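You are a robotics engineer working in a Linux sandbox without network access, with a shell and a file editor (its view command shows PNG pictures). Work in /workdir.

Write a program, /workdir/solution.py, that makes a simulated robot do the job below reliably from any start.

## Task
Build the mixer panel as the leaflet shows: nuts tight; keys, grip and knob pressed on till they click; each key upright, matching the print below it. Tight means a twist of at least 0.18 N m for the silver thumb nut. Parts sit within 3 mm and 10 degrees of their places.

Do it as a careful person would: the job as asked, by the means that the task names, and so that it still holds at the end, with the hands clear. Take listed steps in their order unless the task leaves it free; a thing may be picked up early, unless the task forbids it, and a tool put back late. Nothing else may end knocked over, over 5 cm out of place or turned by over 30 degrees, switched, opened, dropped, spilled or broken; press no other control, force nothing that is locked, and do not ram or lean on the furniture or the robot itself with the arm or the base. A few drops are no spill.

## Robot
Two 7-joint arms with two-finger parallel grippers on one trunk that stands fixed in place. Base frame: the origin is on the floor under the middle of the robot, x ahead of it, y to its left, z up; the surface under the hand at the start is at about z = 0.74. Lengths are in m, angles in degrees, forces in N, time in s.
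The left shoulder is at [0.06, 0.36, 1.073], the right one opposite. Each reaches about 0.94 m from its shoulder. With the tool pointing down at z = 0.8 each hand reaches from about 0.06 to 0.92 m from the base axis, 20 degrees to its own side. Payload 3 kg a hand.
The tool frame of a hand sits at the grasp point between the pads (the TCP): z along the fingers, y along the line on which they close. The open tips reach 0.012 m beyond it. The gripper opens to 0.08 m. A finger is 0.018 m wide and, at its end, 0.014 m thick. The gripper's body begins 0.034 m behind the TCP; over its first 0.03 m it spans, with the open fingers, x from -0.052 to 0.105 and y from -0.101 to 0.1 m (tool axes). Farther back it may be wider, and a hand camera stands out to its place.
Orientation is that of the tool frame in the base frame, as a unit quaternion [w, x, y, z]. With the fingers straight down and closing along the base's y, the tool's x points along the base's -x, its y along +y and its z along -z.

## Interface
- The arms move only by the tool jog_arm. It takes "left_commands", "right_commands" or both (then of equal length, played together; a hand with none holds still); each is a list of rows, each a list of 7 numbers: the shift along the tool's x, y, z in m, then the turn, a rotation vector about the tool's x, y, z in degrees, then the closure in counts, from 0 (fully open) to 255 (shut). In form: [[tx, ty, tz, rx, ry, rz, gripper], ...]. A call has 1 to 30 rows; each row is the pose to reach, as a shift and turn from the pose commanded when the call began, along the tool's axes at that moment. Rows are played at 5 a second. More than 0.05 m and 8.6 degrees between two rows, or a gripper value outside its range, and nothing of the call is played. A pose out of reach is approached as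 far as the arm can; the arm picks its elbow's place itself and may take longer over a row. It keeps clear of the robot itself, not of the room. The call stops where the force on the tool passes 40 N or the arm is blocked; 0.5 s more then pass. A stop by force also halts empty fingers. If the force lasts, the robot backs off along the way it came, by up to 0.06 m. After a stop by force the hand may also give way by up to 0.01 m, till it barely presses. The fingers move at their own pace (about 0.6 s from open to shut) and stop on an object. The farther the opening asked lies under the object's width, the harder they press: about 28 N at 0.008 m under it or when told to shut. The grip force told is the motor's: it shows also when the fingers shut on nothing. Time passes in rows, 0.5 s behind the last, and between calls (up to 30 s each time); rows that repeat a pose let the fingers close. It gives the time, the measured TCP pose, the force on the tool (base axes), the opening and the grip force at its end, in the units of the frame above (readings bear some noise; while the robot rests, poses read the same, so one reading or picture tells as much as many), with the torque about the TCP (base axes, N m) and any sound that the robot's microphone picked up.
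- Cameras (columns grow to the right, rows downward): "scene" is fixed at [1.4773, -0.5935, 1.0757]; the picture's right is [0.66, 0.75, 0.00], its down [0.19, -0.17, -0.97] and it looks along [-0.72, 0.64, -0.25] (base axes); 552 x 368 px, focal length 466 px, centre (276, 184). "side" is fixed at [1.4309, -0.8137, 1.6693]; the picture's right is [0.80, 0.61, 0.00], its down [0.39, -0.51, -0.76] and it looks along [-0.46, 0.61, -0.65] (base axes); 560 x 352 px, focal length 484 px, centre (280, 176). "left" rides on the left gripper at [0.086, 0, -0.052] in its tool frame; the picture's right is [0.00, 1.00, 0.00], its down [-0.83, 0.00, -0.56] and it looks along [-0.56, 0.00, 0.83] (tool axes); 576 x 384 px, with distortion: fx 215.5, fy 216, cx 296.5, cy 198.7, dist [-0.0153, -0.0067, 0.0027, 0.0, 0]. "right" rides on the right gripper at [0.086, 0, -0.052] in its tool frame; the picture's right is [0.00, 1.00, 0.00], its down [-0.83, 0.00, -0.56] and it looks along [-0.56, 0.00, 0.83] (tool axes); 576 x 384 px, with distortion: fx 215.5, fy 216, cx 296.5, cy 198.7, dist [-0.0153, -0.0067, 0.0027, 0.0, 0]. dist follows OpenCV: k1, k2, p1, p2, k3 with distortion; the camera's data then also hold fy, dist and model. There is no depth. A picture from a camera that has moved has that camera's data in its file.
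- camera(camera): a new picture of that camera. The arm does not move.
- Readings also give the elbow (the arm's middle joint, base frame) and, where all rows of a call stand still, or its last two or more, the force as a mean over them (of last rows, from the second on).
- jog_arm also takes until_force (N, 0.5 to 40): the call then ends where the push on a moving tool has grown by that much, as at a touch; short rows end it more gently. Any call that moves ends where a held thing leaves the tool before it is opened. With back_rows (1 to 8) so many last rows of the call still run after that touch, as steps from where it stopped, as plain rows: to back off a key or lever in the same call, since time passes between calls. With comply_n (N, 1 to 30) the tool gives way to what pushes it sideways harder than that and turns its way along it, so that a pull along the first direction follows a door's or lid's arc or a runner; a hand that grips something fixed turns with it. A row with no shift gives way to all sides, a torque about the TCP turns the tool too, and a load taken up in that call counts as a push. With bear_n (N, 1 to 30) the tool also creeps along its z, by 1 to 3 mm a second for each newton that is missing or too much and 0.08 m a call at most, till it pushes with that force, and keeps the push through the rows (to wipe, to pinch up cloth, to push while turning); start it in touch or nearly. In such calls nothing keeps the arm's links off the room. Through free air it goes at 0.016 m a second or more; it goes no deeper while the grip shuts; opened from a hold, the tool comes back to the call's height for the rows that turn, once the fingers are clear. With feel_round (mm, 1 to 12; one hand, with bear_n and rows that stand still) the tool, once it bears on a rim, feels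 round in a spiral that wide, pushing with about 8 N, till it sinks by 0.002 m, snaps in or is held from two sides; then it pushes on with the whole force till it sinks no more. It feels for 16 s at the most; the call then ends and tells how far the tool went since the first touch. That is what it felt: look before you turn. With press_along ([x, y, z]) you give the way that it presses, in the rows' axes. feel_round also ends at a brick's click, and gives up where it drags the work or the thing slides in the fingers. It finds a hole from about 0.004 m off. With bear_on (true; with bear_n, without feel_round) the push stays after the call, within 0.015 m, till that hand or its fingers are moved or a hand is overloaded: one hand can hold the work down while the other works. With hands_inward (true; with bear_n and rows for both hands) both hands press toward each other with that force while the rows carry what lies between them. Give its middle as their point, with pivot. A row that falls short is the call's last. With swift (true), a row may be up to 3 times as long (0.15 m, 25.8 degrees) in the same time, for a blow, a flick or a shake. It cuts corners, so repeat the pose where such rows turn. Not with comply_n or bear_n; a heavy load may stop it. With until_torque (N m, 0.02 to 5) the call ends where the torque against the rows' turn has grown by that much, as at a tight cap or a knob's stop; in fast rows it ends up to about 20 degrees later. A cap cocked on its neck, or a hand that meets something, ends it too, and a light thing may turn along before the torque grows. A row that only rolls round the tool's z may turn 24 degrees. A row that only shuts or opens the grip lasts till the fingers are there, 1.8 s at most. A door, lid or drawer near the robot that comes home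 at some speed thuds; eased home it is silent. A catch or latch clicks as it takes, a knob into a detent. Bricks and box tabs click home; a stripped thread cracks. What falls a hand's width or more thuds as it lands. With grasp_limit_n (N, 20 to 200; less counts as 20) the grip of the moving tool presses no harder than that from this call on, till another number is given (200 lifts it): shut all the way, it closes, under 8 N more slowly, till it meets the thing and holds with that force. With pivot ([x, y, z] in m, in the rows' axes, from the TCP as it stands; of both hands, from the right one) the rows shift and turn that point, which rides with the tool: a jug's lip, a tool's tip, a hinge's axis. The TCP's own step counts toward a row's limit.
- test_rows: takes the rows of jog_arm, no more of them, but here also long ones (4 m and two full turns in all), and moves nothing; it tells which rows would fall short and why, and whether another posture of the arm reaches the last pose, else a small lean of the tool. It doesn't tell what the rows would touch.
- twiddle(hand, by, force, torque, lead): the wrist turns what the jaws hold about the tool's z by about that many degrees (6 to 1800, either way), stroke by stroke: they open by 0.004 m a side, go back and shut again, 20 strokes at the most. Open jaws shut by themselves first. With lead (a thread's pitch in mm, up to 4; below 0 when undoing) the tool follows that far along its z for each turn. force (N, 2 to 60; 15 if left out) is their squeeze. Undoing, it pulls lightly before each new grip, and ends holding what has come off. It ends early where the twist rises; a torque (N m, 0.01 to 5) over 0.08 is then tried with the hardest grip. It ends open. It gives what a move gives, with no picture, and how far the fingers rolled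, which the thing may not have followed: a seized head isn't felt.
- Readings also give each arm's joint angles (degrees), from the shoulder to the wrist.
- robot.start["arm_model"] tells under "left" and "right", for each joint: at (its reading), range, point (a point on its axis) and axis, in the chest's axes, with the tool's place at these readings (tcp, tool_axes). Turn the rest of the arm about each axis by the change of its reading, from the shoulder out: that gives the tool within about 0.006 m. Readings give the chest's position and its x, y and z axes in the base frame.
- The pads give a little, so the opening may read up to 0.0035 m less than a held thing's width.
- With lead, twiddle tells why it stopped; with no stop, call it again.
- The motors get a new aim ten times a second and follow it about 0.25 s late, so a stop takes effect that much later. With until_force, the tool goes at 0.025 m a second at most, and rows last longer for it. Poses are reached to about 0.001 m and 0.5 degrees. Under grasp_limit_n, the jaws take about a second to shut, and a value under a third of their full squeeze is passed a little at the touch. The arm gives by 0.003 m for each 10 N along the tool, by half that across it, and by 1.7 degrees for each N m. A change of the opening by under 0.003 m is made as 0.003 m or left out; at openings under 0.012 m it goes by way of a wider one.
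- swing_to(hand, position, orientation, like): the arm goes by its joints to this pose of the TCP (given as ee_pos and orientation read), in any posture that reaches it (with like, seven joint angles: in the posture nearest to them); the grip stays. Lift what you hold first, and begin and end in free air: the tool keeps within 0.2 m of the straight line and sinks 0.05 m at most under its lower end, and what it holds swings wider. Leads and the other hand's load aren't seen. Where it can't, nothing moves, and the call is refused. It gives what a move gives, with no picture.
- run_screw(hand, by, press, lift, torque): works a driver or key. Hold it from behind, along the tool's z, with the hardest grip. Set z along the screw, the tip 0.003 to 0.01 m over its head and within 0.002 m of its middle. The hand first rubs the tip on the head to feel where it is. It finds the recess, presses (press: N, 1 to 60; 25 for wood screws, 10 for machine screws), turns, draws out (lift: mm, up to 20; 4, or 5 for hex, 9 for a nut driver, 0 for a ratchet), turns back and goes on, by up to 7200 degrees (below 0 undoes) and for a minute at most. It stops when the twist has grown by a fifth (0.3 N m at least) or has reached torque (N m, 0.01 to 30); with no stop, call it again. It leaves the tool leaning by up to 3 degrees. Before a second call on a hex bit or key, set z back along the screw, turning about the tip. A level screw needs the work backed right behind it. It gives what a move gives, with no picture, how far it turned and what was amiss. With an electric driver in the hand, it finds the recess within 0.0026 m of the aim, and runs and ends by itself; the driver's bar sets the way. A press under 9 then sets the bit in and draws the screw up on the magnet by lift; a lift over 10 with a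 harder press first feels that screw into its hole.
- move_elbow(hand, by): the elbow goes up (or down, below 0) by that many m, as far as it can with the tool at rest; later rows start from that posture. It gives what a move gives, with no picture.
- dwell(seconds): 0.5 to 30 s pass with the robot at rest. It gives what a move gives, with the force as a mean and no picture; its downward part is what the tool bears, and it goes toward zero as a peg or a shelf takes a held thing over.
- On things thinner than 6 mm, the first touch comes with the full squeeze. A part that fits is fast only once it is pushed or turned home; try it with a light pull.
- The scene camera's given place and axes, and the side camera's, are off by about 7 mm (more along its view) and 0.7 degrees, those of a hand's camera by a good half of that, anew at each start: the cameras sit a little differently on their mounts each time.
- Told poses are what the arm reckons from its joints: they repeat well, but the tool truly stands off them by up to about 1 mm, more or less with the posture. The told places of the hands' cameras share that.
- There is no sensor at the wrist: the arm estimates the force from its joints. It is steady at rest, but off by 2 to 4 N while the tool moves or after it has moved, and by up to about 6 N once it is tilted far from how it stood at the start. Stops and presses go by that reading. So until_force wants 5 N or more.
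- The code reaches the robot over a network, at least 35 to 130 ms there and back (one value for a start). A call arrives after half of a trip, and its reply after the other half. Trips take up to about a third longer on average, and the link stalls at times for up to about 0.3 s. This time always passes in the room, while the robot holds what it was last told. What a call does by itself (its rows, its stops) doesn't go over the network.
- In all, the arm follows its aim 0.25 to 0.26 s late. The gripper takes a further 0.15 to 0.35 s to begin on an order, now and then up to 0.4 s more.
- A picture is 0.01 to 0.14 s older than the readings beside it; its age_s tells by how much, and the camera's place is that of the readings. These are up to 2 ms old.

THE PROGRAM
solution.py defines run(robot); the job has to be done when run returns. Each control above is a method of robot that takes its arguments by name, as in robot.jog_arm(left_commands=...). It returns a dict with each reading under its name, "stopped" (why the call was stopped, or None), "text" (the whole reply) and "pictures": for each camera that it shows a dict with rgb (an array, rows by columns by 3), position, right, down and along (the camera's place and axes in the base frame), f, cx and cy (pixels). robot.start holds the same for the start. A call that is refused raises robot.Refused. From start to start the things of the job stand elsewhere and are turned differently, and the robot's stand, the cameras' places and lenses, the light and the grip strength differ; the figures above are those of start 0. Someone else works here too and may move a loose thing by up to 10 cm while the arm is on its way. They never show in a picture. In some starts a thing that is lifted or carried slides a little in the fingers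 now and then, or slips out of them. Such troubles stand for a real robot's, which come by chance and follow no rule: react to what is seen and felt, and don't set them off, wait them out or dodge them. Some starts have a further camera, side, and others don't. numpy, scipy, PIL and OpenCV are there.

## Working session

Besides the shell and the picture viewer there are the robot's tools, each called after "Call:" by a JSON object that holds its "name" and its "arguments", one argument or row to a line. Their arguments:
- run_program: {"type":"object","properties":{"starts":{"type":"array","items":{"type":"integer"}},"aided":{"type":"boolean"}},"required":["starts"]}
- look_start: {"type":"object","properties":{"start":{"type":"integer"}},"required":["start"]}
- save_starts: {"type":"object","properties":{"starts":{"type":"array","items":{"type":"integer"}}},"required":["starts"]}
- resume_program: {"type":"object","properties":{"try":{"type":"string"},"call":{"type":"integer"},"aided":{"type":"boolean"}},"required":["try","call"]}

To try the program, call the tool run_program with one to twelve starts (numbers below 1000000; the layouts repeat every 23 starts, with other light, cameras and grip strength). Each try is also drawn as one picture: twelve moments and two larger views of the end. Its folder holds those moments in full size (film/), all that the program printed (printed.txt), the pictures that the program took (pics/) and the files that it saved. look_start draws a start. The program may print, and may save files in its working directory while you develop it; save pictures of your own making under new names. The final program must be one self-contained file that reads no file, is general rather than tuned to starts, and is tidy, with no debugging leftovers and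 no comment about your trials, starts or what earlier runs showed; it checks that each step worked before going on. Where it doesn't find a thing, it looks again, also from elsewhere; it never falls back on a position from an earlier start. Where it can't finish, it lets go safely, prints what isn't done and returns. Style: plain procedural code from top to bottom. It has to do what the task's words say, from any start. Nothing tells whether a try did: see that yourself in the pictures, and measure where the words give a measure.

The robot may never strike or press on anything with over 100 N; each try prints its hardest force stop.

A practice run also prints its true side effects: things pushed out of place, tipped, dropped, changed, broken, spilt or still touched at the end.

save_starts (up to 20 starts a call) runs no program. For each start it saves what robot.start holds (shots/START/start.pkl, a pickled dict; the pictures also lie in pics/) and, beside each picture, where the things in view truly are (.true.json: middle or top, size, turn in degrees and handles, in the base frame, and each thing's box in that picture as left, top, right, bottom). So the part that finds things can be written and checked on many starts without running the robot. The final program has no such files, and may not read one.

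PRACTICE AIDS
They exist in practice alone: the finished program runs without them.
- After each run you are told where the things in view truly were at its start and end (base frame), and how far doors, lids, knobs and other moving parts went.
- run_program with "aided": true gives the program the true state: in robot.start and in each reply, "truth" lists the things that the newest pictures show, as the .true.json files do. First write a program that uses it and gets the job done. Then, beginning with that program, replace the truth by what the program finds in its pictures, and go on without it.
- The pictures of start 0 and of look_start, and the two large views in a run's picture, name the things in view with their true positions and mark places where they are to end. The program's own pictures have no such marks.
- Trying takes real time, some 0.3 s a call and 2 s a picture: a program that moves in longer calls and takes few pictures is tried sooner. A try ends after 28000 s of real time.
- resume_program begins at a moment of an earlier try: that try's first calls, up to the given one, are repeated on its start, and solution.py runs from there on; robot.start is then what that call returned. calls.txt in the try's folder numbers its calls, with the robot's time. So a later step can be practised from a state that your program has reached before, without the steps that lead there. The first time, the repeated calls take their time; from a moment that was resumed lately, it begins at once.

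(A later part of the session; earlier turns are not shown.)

```bash
cd /workdir && cat src/a_head.py src/e_room.py src/g_robot.py src/j_carry.py
```

```text
"""Builds the mixer panel: board, face plate, thumb nuts, keys, knob and fader grip.

Lengths are in m and angles in degrees. A pose is a 4 x 4 matrix in the base frame. The frame of a part
has its origin under the part's middle, x along its length and y toward its back.
"""
import itertools

import cv2
import numpy as np
from scipy import ndimage
from scipy.optimize import least_squares
from scipy.spatial import KDTree
from scipy.spatial.transform import Rotation

TABLE = 0.74
HANDS = ("left", "right")

robot_state = {}    # the link, the latest readings, and per hand: its aim, its jaws and its camera's correction
world = {}          # what has been seen: the table, the fixtures, the large parts and the small parts


class Trouble(Exception):
    """A step did not go as it should."""


class NoWay(Trouble):
    """No way was found that keeps well clear of the fixtures."""


class Moved(Trouble):
    """Something is not where it was."""


# ---------------------------------------------------------------- poses

def pose_of(position, rotation=np.eye(3)):
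    pose = np.eye(4)
    pose[:3, :3], pose[:3, 3] = rotation, position
    return pose


def turn(axis, degrees):
    c, s = np.cos(np.radians(degrees)), np.sin(np.radians(degrees))
    return np.array({"x": [[1, 0, 0], [0, c, -s], [0, s, c]], "y": [[c, 0, s], [0, 1, 0], [-s, 0, c]],
                     "z": [[c, -s, 0], [s, c, 0], [0, 0, 1]]}[axis], float)


def flat_pose(x, y, yaw, z=TABLE):
    return pose_of([x, y, z], turn("z", yaw))


def tool_pose(position, yaw, pitch=0.0):
    """Fingers down, the camera looking ahead along yaw. A positive pitch lifts the camera's side."""
    return pose_of(position, turn("z", yaw) @ np.diag([-1.0, 1.0, -1.0]) @ turn("y", pitch))


def apply(pose, points):
    return np.asarray(points, float) @ pose[:3, :3].T + pose[:3, 3]


def inverse(pose):
    return pose_of(-pose[:3, :3].T @ pose[:3, 3], pose[:3, :3].T)


def shifted(pose, shift):
    return pose_of(pose[:3, 3] + shift, pose[:3, :3])


def raised(pose, height):
    return shifted(pose, [0, 0, height])


def nudged(pose, step):
    """The pose after a shift and a turn (a rotation vector, in radians) in its own axes."""
    return pose @ pose_of(step[:3], cv2.Rodrigues(np.array(step[3:6], float))[0])


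def wrap(degrees, period=360.0):
    return (degrees + period / 2) % period - period / 2


def yaw_of(pose):
    return float(np.degrees(np.arctan2(-pose[0, 1], pose[1, 1])))


def tilt_of(pose):
    return float(np.degrees(np.arccos(min(1.0, abs(pose[2, 2])))))


def gap(first, second):
    """Distance and angle between two poses."""
    cosine = (np.trace(first[:3, :3].T @ second[:3, :3]) - 1) / 2
    return float(np.linalg.norm(first[:3, 3] - second[:3, 3])), float(np.degrees(np.arccos(np.clip(cosine, -1, 1))))


def unit(vector):
    return vector / (np.linalg.norm(vector, axis=-1, keepdims=True) + 1e-12)


def heading(degrees):
    return np.array([np.cos(np.radians(degrees)), np.sin(np.radians(degrees)), 0.0])




# ---------------------------------------------------------------- what stands in the room

def box_row(pose, block, margin, lean=0.0):
    """A box: x, y, cosine and sine of its yaw, half length, half width, top, the margin to keep, its front's lean."""
    x, y, z = apply(pose, [*block[:2], block[4]])
    return [x, y, *heading(yaw_of(pose))[:2], block[2], block[3], z + np.abs(pose[2, :2]) @ block[2:4], margin, lean]


def bounds_row(points, top, margin):
    (x, y), (length, width), yaw = cv2.minAreaRect(np.asarray(points, np.float32)[:, :2] * 1000)
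    return [x / 1000, y / 1000, *heading(yaw)[:2], length / 2000, width / 2000, top, margin, 0.0]


def boxes_of(*lists):
    return np.array([row for rows in lists for row in rows]).reshape(-1, 9)


def fixture_rows():
    return [box_row(pose, (0, 0, *FIXTURES[colour][:3]), world.get("fixture margin", 0.005), FIXTURES[colour][3])
            for colour, pose in world.get("fixtures", [])]


def part_rows(part):
    if part["kind"] in BLOCKS:
        return [box_row(part["pose"], block, 0.001 if part["exact"] or part["fitted"] else 0.005) for block in BLOCKS[part["kind"]]]
    if part["exact"]:
        points = apply(part["pose"], np.vstack(PIECES[part["kind"]]))
        return [bounds_row(points, points[:, 2].max(), 0.001)]
    half = 0.022 if part["kind"] == "grip" else 0.013
    return [box_row(flat_pose(*middle_of(part["kind"], part["pose"])[:2], 0), (0, 0, half, half, 0.02), 0.003)]


def obstacles(*ignored):
    """The boxes that stand for the fixtures and for all parts but these and those in a hand."""
    return boxes_of(fixture_rows(), *(part_rows(part) for part in world["parts"]
                                      if not part.get("held") and not any(part is other for other in ignored)))


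def distances(points, boxes):
    """From each point to each box, less that box's margin."""
    x, y = points[:, :1] - boxes[:, 0], points[:, 1:2] - boxes[:, 1]
    ahead, setback = x * boxes[:, 2] + y * boxes[:, 3], boxes[:, 8] * (np.minimum(points[:, 2:3], boxes[:, 6]) - TABLE)
    beyond = np.stack([np.maximum((ahead + setback - boxes[:, 4]) / np.hypot(1, boxes[:, 8]), -ahead - boxes[:, 4]),
                       np.abs(y * boxes[:, 2] - x * boxes[:, 3]) - boxes[:, 5], points[:, 2:3] - boxes[:, 6]])
    return np.sqrt((beyond.clip(0) ** 2).sum(0)) + beyond.max(0).clip(None, 0) - boxes[:, 7]


def least_distance(points, boxes, radii=0.0):
    """The least distance between balls and boxes, 0.05 at the most."""
    middle = (points.min(0) + points.max(0)) / 2
    reach = np.linalg.norm(points - middle, axis=1).max() + np.max(radii) + 0.05
    boxes = boxes[(distances(middle[None], boxes)[0] < reach) & (boxes[:, 6] > (points[:, 2] - radii).min() - 0.05)]
    return min(0.05, float((distances(points, boxes).min(1) - radii).min())) if len(boxes) else 0.05


def cell_values(cells, points):
    """Values of a map at these places."""
    rows = np.clip(((points[..., 0] - MAP_X[0, 0]) / CELL).round().astype(int), 0, cells.shape[0] - 1)
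    columns = np.clip(((points[..., 1] - MAP_Y[0, 0]) / CELL).round().astype(int), 0, cells.shape[1] - 1)
    return cells[rows, columns]


def hidden_by(view, boxes, grow=2, floor=TABLE):
    """The pixels that these boxes cover, from a level up."""
    mask = np.zeros(view["rgb"].shape[:2], bool)
    for x, y, cos, sin, half_x, half_y, top, _, lean in boxes[boxes[:, 6] > floor]:
        frame = flat_pose(x, y, np.degrees(np.arctan2(sin, cos)))
        mask |= silhouette(view, apply(frame, solid(half_x, half_y, top - TABLE, lean, floor - TABLE)), grow)
    return mask


def patches(view, kind, allowed):
    """Patches of a kind's colour and about its size: for each its place, its size against the kind's, its brightness."""
    mask = cv2.morphologyEx((likeness(view, kind) > 0.5).astype(np.uint8), cv2.MORPH_CLOSE, np.ones((3, 3)))
    count, labels, stats, centres = cv2.connectedComponentsWithStats(mask * allowed)
    found = []
    for label in np.flatnonzero((stats[:, 4] > 12) & (stats[:, 4] < 6000) & (np.arange(count) > 0)):
        place = on_plane(view, centres[label], TABLE + 0.012)[0]
        if np.linalg.norm(place - view["camera"][:3, 3]) > 0.75 or cell_values(world["inland"], place) < 0.01:
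            continue
        usual = cv2.contourArea(cv2.convexHull(project(view, apply(resting(kind, *place[:2], 0), np.vstack(PIECES[kind])))
                                               .astype(np.float32)))
        inside = labels == label
        size = stats[label, 4] / (usual + 1)
        cut_off = (mask > 0) & ~inside & ndimage.binary_dilation(inside, np.ones((3, 3)))
        if 0.22 < size < 2.6 and cut_off.sum() < 0.9 * np.sqrt(stats[label, 4]):
            found.append((place, size, float(view["tint"][inside, 2].mean())))
    return found


def spot_small(views, boxes):
    """The small parts outside these boxes, as pairs of a kind and a place, the surest first.

    The white key passes for a nut until it is seen from close by.
    """
    allowed = [(view["free"] > 0) & ~hidden_by(view, boxes, 1) for view in views]
    found = []
    for kind in ("red", "green", "yellow", "knob", "grip", "nut"):
        groups = []
        for view, mask in zip(views, allowed):
            for place, size, light in patches(view, kind, mask):
                if light < -0.35 if kind == "grip" else light > 0.05 or kind != "nut":
                    weight = min(size, 1.0) ** 2 / np.linalg.norm(place - view["camera"][:3, 3]) ** 2
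                    group = next((g for g in groups if np.linalg.norm(g[0] / g[1] - place) < 0.022), None)
                    if group is None:
                        groups.append([weight * place, weight])
                    else:
                        group[:] = group[0] + weight * place, group[1] + weight
            if kind not in ("grip", "nut"):
                mask &= ~ndimage.binary_dilation(likeness(view, kind) > 0.7, iterations=2)
        for total, weight in sorted(groups, key=lambda g: -g[1]):
            if all(np.linalg.norm(total / weight - place) > 0.018 for _, place in found):
                found.append((kind, total / weight))
    return found


# ---------------------------------------------------------------- moving and looking

WIDE_OPEN = 0.08


def note(reply):
    robot_state["readings"].update({name: value for name, value in reply.items() if name != "pictures"})
    robot_state["reply"] = reply
    return reply


def reading(hand, name):
    return np.array(robot_state["readings"][f"{hand}_{name}"], float)


def tcp(hand):
    w, x, y, z = reading(hand, "orientation")
    return pose_of(reading(hand, "ee_pos"), Rotation.from_quat([x, y, z, w]).as_matrix())


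def connect(robot):
    robot_state.clear()
    world.clear()
    world.update(parts=[], shunned=[])
    robot_state.update(robot=robot, readings={})
    note(robot.start)
    for hand in HANDS:
        robot_state[hand] = {"aim": tcp(hand), "jaws": WIDE_OPEN, "correction": None, "mounts": [], "load": None}


def play(hand, poses, jaws=None, **options):
    """Lead the tool through poses that lie a row apart. Gives the last reply."""
    arm = robot_state[hand]
    arm["jaws"] = arm["jaws"] if jaws is None else jaws
    closure = int(round(255 * (1 - np.clip(arm["jaws"] / WIDE_OPEN, 0, 1))))
    for first in range(0, len(poses), 30):
        steps = [difference(arm["aim"], pose) for pose in poses[first:first + 30]]
        rows = [[*map(float, step[:3]), *map(float, np.degrees(step[3:])), closure] for step in steps]
        reply = note(robot_state["robot"].jog_arm(**{f"{hand}_commands": rows}, **options))
        arm["aim"] = poses[first:first + 30][-1]
        distance, angle = gap(arm["aim"], tcp(hand))
        if reply["stopped"] or "bear_n" in options or distance > 0.008 or angle > 4:
            arm["aim"] = tcp(hand)
            break
    return reply


def line(start, goal, step=0.02):
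    """Poses along a short straight way."""
    distance, angle = gap(start, goal)
    count = int(max(distance / step, angle / 6)) + 1
    return [nudged(start, difference(start, goal) * k / count) for k in range(1, count + 1)]


def slide(hand, goal, step=0.02, jaws=None, **options):
    return play(hand, line(robot_state[hand]["aim"], goal, step) + [goal], jaws, **options)


def set_jaws(hand, opening):
    """Open or shut the jaws. Gives the opening that they reach."""
    play(hand, [robot_state[hand]["aim"]] * 3, opening)
    return float(reading(hand, "opening"))


def settle(hand, goal):
    """Take out what the tool stands off a pose that it was sent to."""
    arm = robot_state[hand]
    for _ in range(2):
        distance, angle = gap(tcp(hand), goal)
        if distance < 0.0005 and angle < 0.4 or distance > 0.01:
            break
        slide(hand, arm["aim"] @ inverse(tcp(hand)) @ goal)
    arm["aim"] = goal


def raise_elbow(hand):
    """Bring the elbow back up where it has drifted to the side."""
    arm = posture(hand, tcp(hand))
    if arm is not None and np.linalg.norm(arm["elbow"] - reading(hand, "elbow")) > 0.07:
        try:
            note(robot_state["robot"].move_elbow(hand=hand, by=float(max(0.01, arm["elbow"][2] - reading(hand, "elbow")[2]))))
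        except robot_state["robot"].Refused:
            pass


def unwind(hand, angle):
    """Roll the tool till the wrist's last joint is back at this angle."""
    start, swing = robot_state[hand]["aim"], SIDE[hand] * (angle - reading(hand, "joint angles")[6])
    count = int(abs(swing) / 8) + 1
    if posture(hand, start) is None or abs(swing) > 150:
        play(hand, [start @ pose_of(np.zeros(3), turn("z", -swing * min(1, k / count))) for k in range(1, count + 2)])


def resting_pose(hand):
    return tool_pose([0.5, 0.5 * SIDE[hand], 1.1], 15 * SIDE[hand])


def shun(hand, tool):
    """Note a pose that did not work, so that the next try at this step goes another way."""
    world["shunned"].append((hand, tool))


def is_shunned(hand, tool):
    return any(hand == which and np.linalg.norm((tool - pose)[:2, 3]) < 0.012 and abs((tool - pose)[2, 3]) < 0.04
               and gap(tool, pose)[1] < 25 for which, pose in world["shunned"])


def travel(hand, goal, jaws=None, make_room=True):
    """Bring the tool to a pose by a clear way; the other arm steps aside first."""
    other = HANDS[1 - HANDS.index(hand)]
    if make_room and gap(robot_state[other]["aim"], resting_pose(other))[0] > 0.02:
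        travel(other, resting_pose(other), make_room=False)
    arm = robot_state[hand]
    for _ in range(3):
        opening = max(float(reading(hand, "opening")), arm["jaws"] if jaws is None else jaws)
        poses = route(hand, arm["aim"], goal, opening, obstacles(), arm["load"])
        if poses is None:
            shun(hand, goal)
            raise NoWay(f"the {hand} hand finds no clear way")
        reply = play(hand, poses or [goal], jaws)
        if reply["stopped"] and (arm["load"] is not None or "force" in reply["stopped"]):
            if "force" in reply["stopped"]:
                shun(hand, goal)
            raise Trouble(f"the {hand} hand was stopped on its way: {reply['stopped']}")
        if gap(tcp(hand), goal)[0] < 0.008 and gap(tcp(hand), goal)[1] < 4:
            raise_elbow(hand)
            return
        raise_elbow(hand)
    shun(hand, goal)
    raise Trouble(f"the {hand} hand does not get to its place")


def look(hand):
    """A view of this hand's camera."""
    arm = robot_state[hand]
    picture = robot_state["robot"].camera(camera=hand)["pictures"][hand]
    arm["mounts"].append(difference(NOMINAL_MOUNT, inverse(tcp(hand)) @ told_camera(picture)))
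    arm["view"] = view_of(hand, picture, float(reading(hand, "opening")))
    return arm["view"]


def view_of(hand, picture, opening=WIDE_OPEN):
    arm = robot_state[hand]
    return make_view(picture, hand, opening, arm["correction"], nudged(NOMINAL_MOUNT, np.median(arm["mounts"], 0)))


def look_from(hand, pose, jaws=WIDE_OPEN):
    travel(hand, pose, jaws)
    return look(hand)


def in_picture(hand, tool, points):
    """The share of points that the camera would see above the fingers."""
    camera = tool @ NOMINAL_MOUNT
    column, row = project(robot_state[hand]["view"], points, camera).T
    ahead = (points - camera[:3, 3]) @ camera[:3, 2] > 0.02
    return float(np.mean(ahead & (column > 15) & (column < 560) & (row > 10) & (row < 250)))


def vantage_points(hand, target, distances):
    """Tool poses from which the camera sees a place, each with the slant of that sight and the arm's strain."""
    boxes, poses = obstacles(), []
    for yaw, ahead, pitch, distance in itertools.product(range(0, 360, 20), (6, 22, 38), (-18, 0, 18, 35), distances):
        ray = np.sin(np.radians(ahead - pitch)) * heading(yaw) - np.cos(np.radians(ahead - pitch)) * UP
        tool = tool_pose(np.zeros(3), yaw, pitch)
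        tool[:3, 3] = target - distance * ray - tool[:3, :3] @ CAMERA_PLACE
        if clearance(hand, tool, WIDE_OPEN, boxes) > 0.012 and not is_shunned(hand, tool):
            poses.append((tool, abs(ahead - pitch), posture(hand, tool)["strain"] + abs(pitch) / 60))
    return poses


def effort(hand, tool, start=None):
    """How far the hand has to go and turn."""
    start = robot_state[hand]["aim"] if start is None else start
    return gap(start, tool)[0] / 0.2 + abs(unwound(hand, tool) - unwound(hand, start)) / 45 \
        + np.linalg.norm(start[:3, 2] - tool[:3, 2])


# ---------------------------------------------------------------- planning to carry a part

PITCHES = (0, -11, 11, -20, 22, 34, 45)
JAW_PLAY = {"source": 0.011, "target": 0.006}    # how much wider than a part the jaws open to take it and to let it go
WIDTHS = {**dict.fromkeys(KEYS, 2 * KEY_HALF), "nut": 2 * NUT_RADIUS, "stray": 2 * NUT_RADIUS, "knob": 2 * KNOB_RADIUS,
          "grip": 2 * BAR_HALF}


def holds(kind, pose, awkward=False):
    """The ways to hold a part: the tool's pose in the part's frame, the width between the pads, and a cost.

    The awkward ones are many, and they cant the tool; they serve to get a small part out of a tight place.
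    """
    def hold(point, yaw, pitch, cant=0, depth=0.006):
        return tool_pose(point, yaw, pitch) @ pose_of(np.zeros(3), turn("x", cant)) @ pose_of([0, 0, -depth])
    if kind in PIECES and not is_upright(pose):
        rolled = pose_of(np.zeros(3), turn("x", roll_of(pose)))
        point = apply(rolled, [0, 0, BAR_HEIGHT]) if kind == "grip" else middle_of(kind, rolled)
        sides = [(point, yaw, WIDTHS[kind], 0) for yaw in (90, -90)]
        if kind == "grip":
            sides += [(middle_of(kind, rolled), yaw, BAR_HEIGHT + BAR_RADIUS, 2) for yaw in (0, 180)]
        return [(inverse(rolled) @ hold(point, yaw, pitch, cant, 0.0085 + 0.0002 * abs(cant)), width, cost + abs(pitch) / 30)
                for point, yaw, width, cost in sides for pitch in (-26, -22, -11, 0, 11, 22, 34, 42, 47, 52) for cant in ((-6, 6) if awkward else (0,))]
    if kind == "board":
        sides = [((*HANDLES[kind], 0.013), yaw, 0.024, 0) for yaw in (90, -90)]
    elif kind == "plate":
        sides = [((*HANDLES[kind], 0.013), yaw, 0.024, 0) for yaw in (0, 180)]
    elif kind == "grip":
        sides = [((0, 0, BAR_HEIGHT - 0.002), yaw, 2 * BAR_HALF if yaw % 180 else 2 * BAR_RADIUS, 0.5 * (yaw % 180 == 0))
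                 for yaw in (0, 90, 180, 270)]
    elif kind in KEYS:
        sides = [((0, 0, 0.012), yaw, 2 * KEY_HALF * np.abs(heading(yaw)).sum(), 3 * (yaw % 90 > 0))
                 for yaw in np.arange(0, 360, 7.5 if awkward else 15)]
    else:
        sides = [((0, 0, 0.011 if kind == "stray" else 0.013), yaw, WIDTHS[kind], 0) for yaw in ((0, 7.5) if awkward else (0,))]
    leans = itertools.product(range(-24, 53, 6), (-10, 0, 10)) if awkward else [(pitch, 0) for pitch in PITCHES]
    return [(hold(point, yaw, pitch, cant, 0.006 + 0.00015 * abs(cant)), width, cost + abs(pitch) / 15 + abs(cant) / 5)
            for pitch, cant in leans for point, yaw, width, cost in sides]


def ways_to_hold(kind, pose, fitting=False, awkward=False):
    """Each hold with each hand. For fitting, the fingers point about down and lie flat on a key."""
    own = boxes_of([box_row(np.eye(4), block, 0.001) for block in BLOCKS.get(kind, [])])
    return [{"hand": hand, "hold": hold, "width": width, "cost": cost} for hold, width, cost in holds(kind, pose, awkward)
            if not (fitting and (tilt_of(hold) > 23 or cost >= 3))
            and least_distance(apply(hold, np.vstack([fingers_at(width + JAW_PLAY["source"]), PALM])), own) > 0
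            for hand in HANDS]


def twins(kind, pose, step=15):
    """The poses of a part that can't be told from this one, or that serve as well."""
    if is_lying(pose) or kind in BLOCKS or kind in KEYS and is_upright(pose):
        return [pose]
    return [pose @ flat_pose(0, 0, yaw, 0) for yaw in range(0, 360, 90 if kind in KEYS else 180 if kind == "grip" else step)]


def easiest(hand, poses, hold, opening, boxes):
    """Of these poses of a part, the one at which the hand holds it best, and the cost; None if it can't."""
    arms = [(posture(hand, pose @ hold), pose) for pose in poses if not is_shunned(hand, pose @ hold)]
    costs = [(arm["strain"] + abs(arm["roll"]) / 200, pose) for arm, pose in arms if arm]
    for cost, pose in sorted(costs, key=lambda entry: entry[0]):
        room = clearance(hand, pose @ hold, opening, boxes)
        if room > 0.0005 and all(clearance(hand, raised(pose @ hold, up), opening, boxes) > 0.0005 for up in (0.02, 0.05)):
            return pose, cost + 0.002 / min(room, 0.006)
    return None


def workable(part, ways, end, poses, keep=None):
    """The ways that work with one of these poses as their end, "source" or "target"; the easiest first."""
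    boxes, found = obstacles(part), []
    for way in sorted(ways, key=lambda way: way["cost"]):
        if keep and len(found) >= keep and way["cost"] > found[keep - 1]["cost"]:
            break
        best = easiest(way["hand"], poses, way["hold"], way["width"] + JAW_PLAY[end], boxes)
        if best:
            found = sorted(found + [{**way, end: best[0], "cost": way["cost"] + best[1]}], key=lambda way: way["cost"])
    return found


def best_way(part, ways, end, poses):
    return next(iter(workable(part, ways, end, poses, 1)), None)


def plan_carry(part, pose, targets, fitting=False):
    """The best way to take a part from a pose to one of the targets; None if no hand can do both."""
    taking = workable(part, ways_to_hold(part["kind"], pose, fitting), "source", twins(part["kind"], pose))
    return best_way(part, taking, "target", targets)


# ---------------------------------------------------------------- taking and putting down

def shape_points(kind):
    """Points all over a part's underside and flanks."""
    if kind in PIECES:
        return np.vstack([piece[::max(1, len(piece) // 16)] for piece in PIECES[kind]])
    half = np.array(HALF_SIZE[kind])
    return lattice((*-half, 0), (*half, 0.002), 0.016)


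def take(part, plan):
    """Look at the part once more, grip it as planned and lift it a little."""
    hand, hold, width, kind = plan["hand"], plan["hold"], plan["width"], part["kind"]
    if kind != "stray":
        if kind in PIECES and panel_picture() is None:
            inspect_panel(near=plan["source"] @ hold)
        inspect(part, [hand], plan["source"] @ hold)
    source = min(twins(kind, part["pose"], 2), key=lambda pose: gap(pose, plan["source"])[1])
    tool, others = source @ hold, obstacles(part)
    if gap(source, plan["source"])[0] > 0.02 or gap(source, plan["source"])[1] > 20 \
            or clearance(hand, tool, width + JAW_PLAY["source"], others) < -0.001:
        raise Trouble(f"the {part['name']} lies otherwise than planned")
    roomy = clearance(hand, tool, width + 0.02, others) > 0.002 and kind != "board"
    opening = width + (0.02 if roomy else JAW_PLAY["source"])
    travel(hand, raised(tool, 0.03), opening)
    if slide(hand, tool, 0.005, until_force=14)["stopped"]:
        shun(hand, tool)
        raise Moved(f"something is in the way at the {part['name']}")
    settle(hand, tool)
    narrowest = KEY_TOP if kind in KEYS or kind == "stray" else width
    if not narrowest - 0.005 < set_jaws(hand, narrowest - 0.012) < width + 0.003:
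        set_jaws(hand, opening)
        part["exact"] = False
        raise Moved(f"the {part['name']} is not between the fingers")
    part.update(held=hand, pose=source, in_hand=inverse(tcp(hand)) @ source, width=width)
    robot_state[hand]["load"] = apply(part["in_hand"], shape_points(kind))
    slide(hand, raised(tool, 0.03), 0.01)
    check_held(part)


def is_held(part):
    hand = part["held"]
    return reading(hand, "opening") > robot_state[hand]["jaws"] + 0.004


def check_held(part):
    if not is_held(part):
        raise Moved(f"the {part['name']} has left the fingers")


def let_go(part, wider=0.0):
    """Open the jaws and draw the hand up and away."""
    hand = part["held"]
    part.update(held=None, pose=tcp(hand) @ part["in_hand"])
    robot_state[hand]["load"] = None
    set_jaws(hand, part["width"] + JAW_PLAY["target"] + wider)
    slide(hand, raised(robot_state[hand]["aim"], 0.035), 0.012)


def lower(hand, goal, beyond=0.002, force=8):
    """Go straight down to a pose, slowly at the end, till a touch. Gives how far above that pose the tool stands."""
    start, slow = robot_state[hand]["aim"], raised(goal, 0.005)
    poses = (line(start, slow, 0.005) if start[2, 3] > slow[2, 3] else []) + line(slow, raised(goal, -beyond), 0.002)
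    play(hand, poses + poses[-1:], until_force=force)
    return float(tcp(hand)[2, 3] - goal[2, 3])


def bear_down(hand, force, width=None):
    """Bear straight down for a while; with a width in mm, feel round for the hole first. Tells whether it clicked."""
    start = robot_state[hand]["aim"]
    feeling = {} if width is None else {"feel_round": width}
    return clicked(play(hand, [start] * 8, bear_n=force, press_along=[float(value) for value in -start[2, :3]], **feeling))


def clicked(reply):
    return any(sound in str(reply.get("heard")) for sound in ("snap", "click"))


def put_down(part, target):
    """Bring a held part to a pose on the table and let it go. One that was rolled has to be looked at anew."""
    hand, kind, tool, roll = part["held"], part["kind"], target @ inverse(part["in_hand"]), roll_of(part["pose"])
    travel(hand, raised(tool, 0.025))
    lower(hand, tool, 0.0005)
    check_held(part)
    let_go(part, 0.004)
    if kind in PIECES:
        part.update(pose=resting(kind, *place_of(part)[:2], axis_yaw(part["pose"]), roll), exact=roll == roll_of(target))
    elif not is_askew(target):
        part["pose"] = flat_pose(*part["pose"][:2, 3], yaw_of(part["pose"]))


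def carry_to_table(part, plan):
    take(part, plan)
    put_down(part, plan["target"])
```

```bash
cd /workdir && cat src/m_small.py src/n_run.py src/l_fit.py
```

```text
# ---------------------------------------------------------------- fitting the small parts

# Above the table: the top of the peg that a part goes on, and the part's underside when it is home.
PEG_TOP = {**dict.fromkeys(KEYS, 0.0375), "nut": STUD_TOP, "knob": 0.0425, "grip": 0.0645}
HOME = {**dict.fromkeys(KEYS, 0.028), "nut": 0.029, "knob": 0.028, "grip": 0.051}
NUT_TORQUE, THREAD_PITCH = 0.25, 1.0


def next_part(kind):
    """The loose part of this kind that lies nearest to the panel, seen from close by."""
    def nearest():
        for part in sorted(loose_parts(), key=lambda part: np.linalg.norm(place_of(part) - panel()[:3, 3])):
            likely = part["kind"] == kind or (part["kind"], kind) == ("nut", "white")
            if likely and confirm(part) and part["kind"] == kind:
                return part
        return None
    part = nearest()
    if part is None:
        search()
        part = nearest()
    for view in closer_looks(world.get("lost at", panel()[:3, 3])) if part is None else ():
        list_small([view], anew=False)
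        part = nearest()
        if part is not None:
            break
    if part is None:
        raise Trouble(f"no {kind} part is in sight")
    if kind != "grip":
        set_upright(part)
    return part


def stand_up(part, zone, prices, then=None):
    """Roll a part a step toward standing on its foot, or else lay it where that can be done."""
    kind = part["kind"]
    roll = ROLLS[kind][roll_of(part["pose"])]

    def can_be_rolled(pose):
        return plan_carry(part, pose, [resting(kind, *middle_of(kind, pose)[:2], yaw, roll) for yaw in range(0, 360, 30)])
    return then and set_aside(part, zone, prices, then, roll) or set_aside(part, zone, prices, None, roll) \
        or set_aside(part, zone, prices, can_be_rolled) or set_aside(part, zone, prices)


def set_upright(part):
    """Right a small part that has fallen over."""
    zone = boxes_of([footprint_row("chassis", panel(), 0.012)])
    for _ in range(10):
        if not confirm(part):
            raise Moved(f"a {part['kind']} part is not where it was")
        if is_upright(part["pose"]):
            return
        if not (stand_up(part, zone, prices_near(place_of(part))) or make_room_round(part, zone)):
            break
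    raise NoWay(f"a {part['kind']} part can't be set upright")


def clear_common_ground(part, zone):
    """Move other parts off the best place for passing one over. Tells whether there were any."""
    spots = common_ground()
    if not len(spots):
        return False
    merits = np.minimum(distances(spots, zone).min(1) - 0.025, np.minimum(*(cell_values(work_margin(hand), spots) for hand in HANDS)))
    place = boxes_of([box_row(flat_pose(*spots[np.argmax(merits)][:2], 0), (0, 0, 0.025, 0.025, 0.02), 0)])
    others = [other for other in in_the_way(place) if other is not part]
    return any(not confirm(other) or set_aside(other, boxes_of(zone, place), prices_near(place_of(other))) for other in others)


def plan_small(part, target):
    """A plan to carry a small part to its place; it is stood up, turned or passed over first where it has to be."""
    kind, zone = part["kind"], boxes_of([footprint_row("chassis", panel(), 0.012)])
    for _ in range(7):
        if not confirm(part):
            raise Moved(f"the {part['name']} is not where it was")
        putting = workable(part, ways_to_hold(kind, target, True), "target", twins(kind, target))
        if not putting:
            nearby = boxes_of([box_row(target, (0, 0, 0.07, 0.07, 0), 0)])
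            if not in_the_way(nearby):
                break
            clear_out(nearby, zone)
            continue
        upright, place = is_upright(part["pose"]), place_of(part)
        plan = best_way(part, putting, "source", twins(kind, part["pose"])) if upright else None
        if plan is not None and plan["cost"] < putting[0]["cost"] + 4:
            return plan
        first, last = min(HANDS, key=lambda hand: stretch(hand, place)), putting[0]["hand"]

        def then(pose):
            after = best_way(part, putting, "source", twins(kind, flat_pose(*pose[:2, 3], yaw_of(pose))))
            return after is not None and (plan is None or after["cost"] < plan["cost"] - 1)
        if upright and set_aside(part, zone, prices_near(place, (first, last)), then):
            continue
        if plan is not None:
            return plan
        if not (upright and first != last and clear_common_ground(part, zone)
                or (set_aside(part, zone, prices_near(place, (first,))) if upright else stand_up(part, zone, prices_near(place, (first,)), then))
                or make_room_round(part, zone)):
            break
    raise NoWay(f"no hand can bring the {part['name']} to its place")


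def bring_over(part, place):
    """Take a small part and hold it right over its peg. Gives the tool's pose for when the part is home."""
    kind = part["kind"]
    plan = plan_small(part, seat(*place, HOME[kind]))
    hand, relative, hover = plan["hand"], inverse(panel()) @ plan["target"], PEG_TOP[kind] - HOME[kind] + 0.006
    if kind == "nut":
        inspect_panel([hand], plan["target"] @ plan["hold"])
    take(part, plan)
    travel(hand, raised(panel() @ relative @ plan["hold"], hover))
    if kind != "nut":
        measure_panel(look(hand))
    tool = panel() @ relative @ inverse(part["in_hand"])
    if gap(tcp(hand), raised(tool, hover))[0] > 0.005:
        travel(hand, raised(tool, hover))
    slide(hand, raised(tool, hover))
    settle(hand, raised(tool, hover))
    check_held(part)
    return tool


def ease_sideways(hand):
    """Give way to what pushes the tool sideways. Tells whether something clicked."""
    push = reading(hand, "wrist_force") * [1, 1, 0]
    return np.linalg.norm(push) > 6 and clicked(slide(hand, shifted(tcp(hand), 0.0001 * push)))


def press_on(kind):
    """Put a key, the knob or the grip on its peg and press it till it clicks."""
    bring_chassis()
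    part = next_part(kind)
    tool = bring_over(part, PLACES[part["name"]])
    hand = part["held"]
    lower(hand, tool, 0.004)
    for width in (3, 3, 5, 5):
        check_held(part)
        if clicked(robot_state["reply"]):
            break
        if tcp(hand)[2, 3] - tool[2, 3] > 0.005:
            bear_down(hand, 28, width)
        elif not ease_sideways(hand):
            bear_down(hand, 28 if width == 3 else 30)
    if not clicked(robot_state["reply"]):
        raise Trouble(f"the {part['name']} does not click")
    let_go(part)
    part.update(fitted=True, pose=tool @ part["in_hand"])


def put_nut_on(stud):
    """Slip a nut over a stud, down to the thread."""
    nut = next_part("nut")
    tool = bring_over(nut, stud)
    hand = nut["held"]
    if lower(hand, tool, 0.0) > 0.0095 and is_held(nut):
        bear_down(hand, 8, 3)
    check_held(nut)
    above = tcp(hand)[2, 3] - tool[2, 3]
    if above > 0.0095:
        raise Trouble("the nut does not go over its stud")
    let_go(nut)
    nut.update(fitted=True, pose=seat(*stud, HOME["nut"] + above))


def screw_on(stud):
    """Put a nut on a stud and turn it tight."""
    bring_chassis()
    if nut_on(stud) is None:
        put_nut_on(stud)
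    nut, opening = nut_on(stud), 2 * NUT_RADIUS + 0.012
    boxes, choices = obstacles(nut), []
    for hand, yaw in itertools.product(HANDS, range(0, 360, 20)):
        tools = [tool_pose(apply(nut["pose"], [0, 0, 0.019]), yaw + swing) for swing in range(-120, 121, 30)]
        if posture(hand, tools[4]):
            room = min(clearance(hand, raised(tool, -0.006), opening, boxes) for tool in tools if posture(hand, raised(tool, -0.006)))
            choices.append((posture(hand, tools[4])["strain"] + effort(hand, tools[4]) / 3 - 1000 * min(room, 0.002), hand, tools[4]))
    if not choices:
        raise NoWay("no hand can turn the nut")
    _, hand, tool = min(choices, key=lambda choice: choice[0])
    travel(hand, raised(tool, 0.025), opening)
    if slide(hand, tool, 0.005, until_force=14)["stopped"]:
        raise Moved("something is in the way at the nut")
    settle(hand, tool)
    wrist, rolled, lowest = reading(hand, "joint angles")[6], 0.0, TABLE + HOME["nut"] + 0.019
    for _ in range(5):
        reply = note(robot_state["robot"].twiddle(hand=hand, by=1080, force=15, torque=NUT_TORQUE, lead=THREAD_PITCH))
        robot_state[hand]["aim"], rolled = tcp(hand), rolled + abs(reply.get("fingers rolled", 0.0))
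        height = max(lowest, tool[2, 3] - rolled * THREAD_PITCH / 360000)
        if reply["stopped"]:
            break
        if abs(height - tcp(hand)[2, 3]) > 0.0015:
            slide(hand, raised(tcp(hand), height - tcp(hand)[2, 3]), jaws=opening)
    nut["pose"] = raised(nut["pose"], height - tool[2, 3])
    slide(hand, raised(tcp(hand), 0.04), 0.012, opening)
    unwind(hand, wrist)
    if "torque" not in str(reply["stopped"]):
        nut.update(fitted="nothing" not in str(reply["stopped"]), exact=False)
        raise Moved("the nut does not come tight")
    nut["tight"] = True


# ---------------------------------------------------------------- getting over trouble

def free_hand(hand):
    """Put back what the hand still holds, and lift it clear."""
    arm = robot_state[hand]
    arm["aim"] = tcp(hand)
    part = next((part for part in world["parts"] if part.get("held") == hand), None)
    if part is not None and is_held(part):
        if arm["aim"][2, 3] < TABLE + 0.09:
            slide(hand, raised(arm["aim"], 0.03), 0.005)
        try:
            put_down(part, part["pose"])
        except Trouble:
            if is_held(part):
                raise
    if part is not None:
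        if part["held"]:
            world.update({"lost at": tcp(hand)[:3, 3], "outdated": True, "check panel": part["kind"] in PIECES})
        part.update(held=None, exact=False)
        arm["load"] = None
    if arm["aim"][2, 3] < TABLE + 0.07:
        slide(hand, raised(arm["aim"], 0.04), 0.01)


def stray_on_panel(kept):
    """Where something lies on the panel that its last picture doesn't show; None if there is nothing."""
    view, layer = look_from(kept["view"]["hand"], kept["tool"]), top_layer()
    level = layer["pose"][2, 3] + (0.006 if layer["kind"] == "chassis" else 0.002)
    rows, columns = np.indices(view["free"].shape)
    points = on_plane(view, np.dstack([columns, rows]), level).reshape(*rows.shape, 3)
    before = project(kept["view"], apply(kept["panel"] @ inverse(panel()), points))
    change = np.log((view["smooth"] + 15) / (lookup(kept["view"]["smooth"], before) + 15))
    half = np.array(HALF_SIZE["chassis"])
    inside = silhouette(view, apply(layer["pose"], corners((*-half, 0), (*half, 0.02)))) \
        & (view["free"] * lookup(kept["view"]["free"], before) > 0.99)
    change = np.abs(cv2.GaussianBlur(change - np.median(change[inside], 0), (0, 0), 1)).max(-1)
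    labels, count = ndimage.label(ndimage.binary_closing((change > 0.15) & inside, iterations=3))
    if count:
        patch = ndimage.binary_fill_holes(labels == 1 + np.argmax(np.bincount(labels.ravel())[1:]))
        ground = on_plane(view, np.c_[columns[patch], rows[patch]], level + 0.009)[:, :2].astype(np.float32)
        (x, y), sides, _ = cv2.minAreaRect(1000 * ground)
        if 11 < min(sides) and max(sides) < 60 and within(*apply(inverse(panel()), [x / 1000, y / 1000, 0])[:2], (0, 0, *half)):
            return flat_pose(x / 1000, y / 1000, 0, level)
    return None


def clear_panel():
    """Put a small part that has fallen on the panel on the table."""
    strike_off([part for part in world["parts"] if part["kind"] == "stray"])
    pose = stray_on_panel(panel_picture()) if panel_picture() else None
    if pose is not None:
        stray = {"name": "fallen part", "kind": "stray", "pose": pose, "exact": True, "fitted": False}
        world["parts"].append(stray)
        if not set_aside(stray, boxes_of([footprint_row("chassis", panel(), 0.012)]), prices_near(place_of(stray))):
            raise NoWay("a fallen part can't be taken off the panel")
        strike_off([stray])
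    world["check panel"] = False


def attempt(step, *arguments):
    """Do a step; after trouble, free the hands, look where things are and try again."""
    world.update({"fixture margin": 0.005, "shunned": []})
    troubles = []
    while len(troubles) < 16 and not (troubles and troubles.count(troubles[-1]) >= 5):
        try:
            if world.get("check panel"):
                clear_panel()
            if world.get("outdated"):
                search()
            return step(*arguments)
        except Trouble as trouble:
            print(trouble)
            troubles.append(str(trouble))
            world["outdated"] = world.get("outdated") or isinstance(trouble, Moved) or len(troubles) % 2 == 0
            if isinstance(trouble, NoWay):
                world.update({"fixture margin": max(-0.005, world["fixture margin"] - 0.005), "margins": {}})
            for hand in HANDS:
                free_hand(hand)
    raise Trouble("giving up")


# ---------------------------------------------------------------- the job

def place_chassis():
    chassis = part_named("chassis")
    inspect_panel()
    if not world.get("front known"):
        find_front(chassis)
    bring_chassis()


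def run(robot):
    steps = [("calibrating the cameras", survey), ("placing the chassis", place_chassis)]
    steps += [(f"fitting the {name}", fit_flat, name) for name in ("board", "plate")]
    steps += [(f"tightening nut {number}", screw_on, stud) for number, stud in enumerate(STUDS, 1)]
    steps += [(f"pressing on a {kind} part", press_on, kind) for kind in COUNTS if kind != "nut" for _ in range(COUNTS[kind])]
    connect(robot)
    try:
        while steps:
            attempt(*steps[0][1:])
            steps.pop(0)
    except (Trouble, robot.Refused) as trouble:
        print(f"{trouble}. Not done: {', '.join(step[0] for step in steps)}.")
    for hand in HANDS:
        try:
            free_hand(hand)
            travel(hand, resting_pose(hand), make_room=False)
        except (Trouble, robot.Refused) as trouble:
            print(trouble)


# ---------------------------------------------------------------- fitting the board and the plate

SEAT_HEIGHT = {"chassis": 0.0, "board": 0.0183, "plate": 0.0274}
HOVER_HEIGHT = {"board": 0.052, "plate": 0.072}


def measure_in_hand(view, part):
    """Enter how a flat part sits between the fingers."""
    best = None
    for sag in (0, -0.06, 0.06):
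        guess = nudged(view["tool"], [0, 0, 0, 0, sag, 0]) @ part["in_hand"]
        pose, share, _ = fit_edges([view], EDGES[part["kind"]], guess, (16, 12, 8, 5, 3, 2, 1.5), range(6))
        if best is None or share > best[1]:
            best = (pose, share)
    if best[1] < 0.4:
        raise Trouble(f"the {part['name']} does not sit right in the hand")
    part["in_hand"] = inverse(view["tool"]) @ best[0]
    robot_state[part["held"]]["load"] = apply(part["in_hand"], shape_points(part["kind"]))


def fit_flat(name):
    """Lower the board or the plate over the studs."""
    part, height = part_named(name), SEAT_HEIGHT[name]
    if not lies_on_panel(part):
        bring_chassis()
    if not part["exact"]:
        inspect(part)
    plan = plan_flat(part, seat(0, 0, height))
    hand, hover = plan["hand"], HOVER_HEIGHT[name] - height
    if not lies_on_panel(part):
        inspect_panel([hand], plan["target"] @ plan["hold"])
    if gap(seat(0, 0, height), plan["target"])[0] > 0.01:
        raise Moved("the panel is not where it was")
    take(part, plan)
    travel(hand, raised(seat(0, 0, height) @ plan["hold"], hover + 0.008))
    measure_in_hand(look(hand), part)
    tool = seat(0, 0, height) @ inverse(part["in_hand"])
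    slide(hand, raised(tool, hover))
    settle(hand, raised(tool, hover))
    lower(hand, tool, 0.002)
    for width in (3, 5):
        if tcp(hand)[2, 3] - tool[2, 3] > 0.003 and is_held(part):
            bear_down(hand, 10, width)
    check_held(part)
    if tcp(hand)[2, 3] - tool[2, 3] > 0.003:
        raise Moved(f"the {name} does not go down over the studs")
    let_go(part)
    part.update(fitted=True, pose=seat(0, 0, height))
    try:
        inspect_panel([hand])
    except Moved:
        part.update(fitted=False, exact=False)
        raise
```

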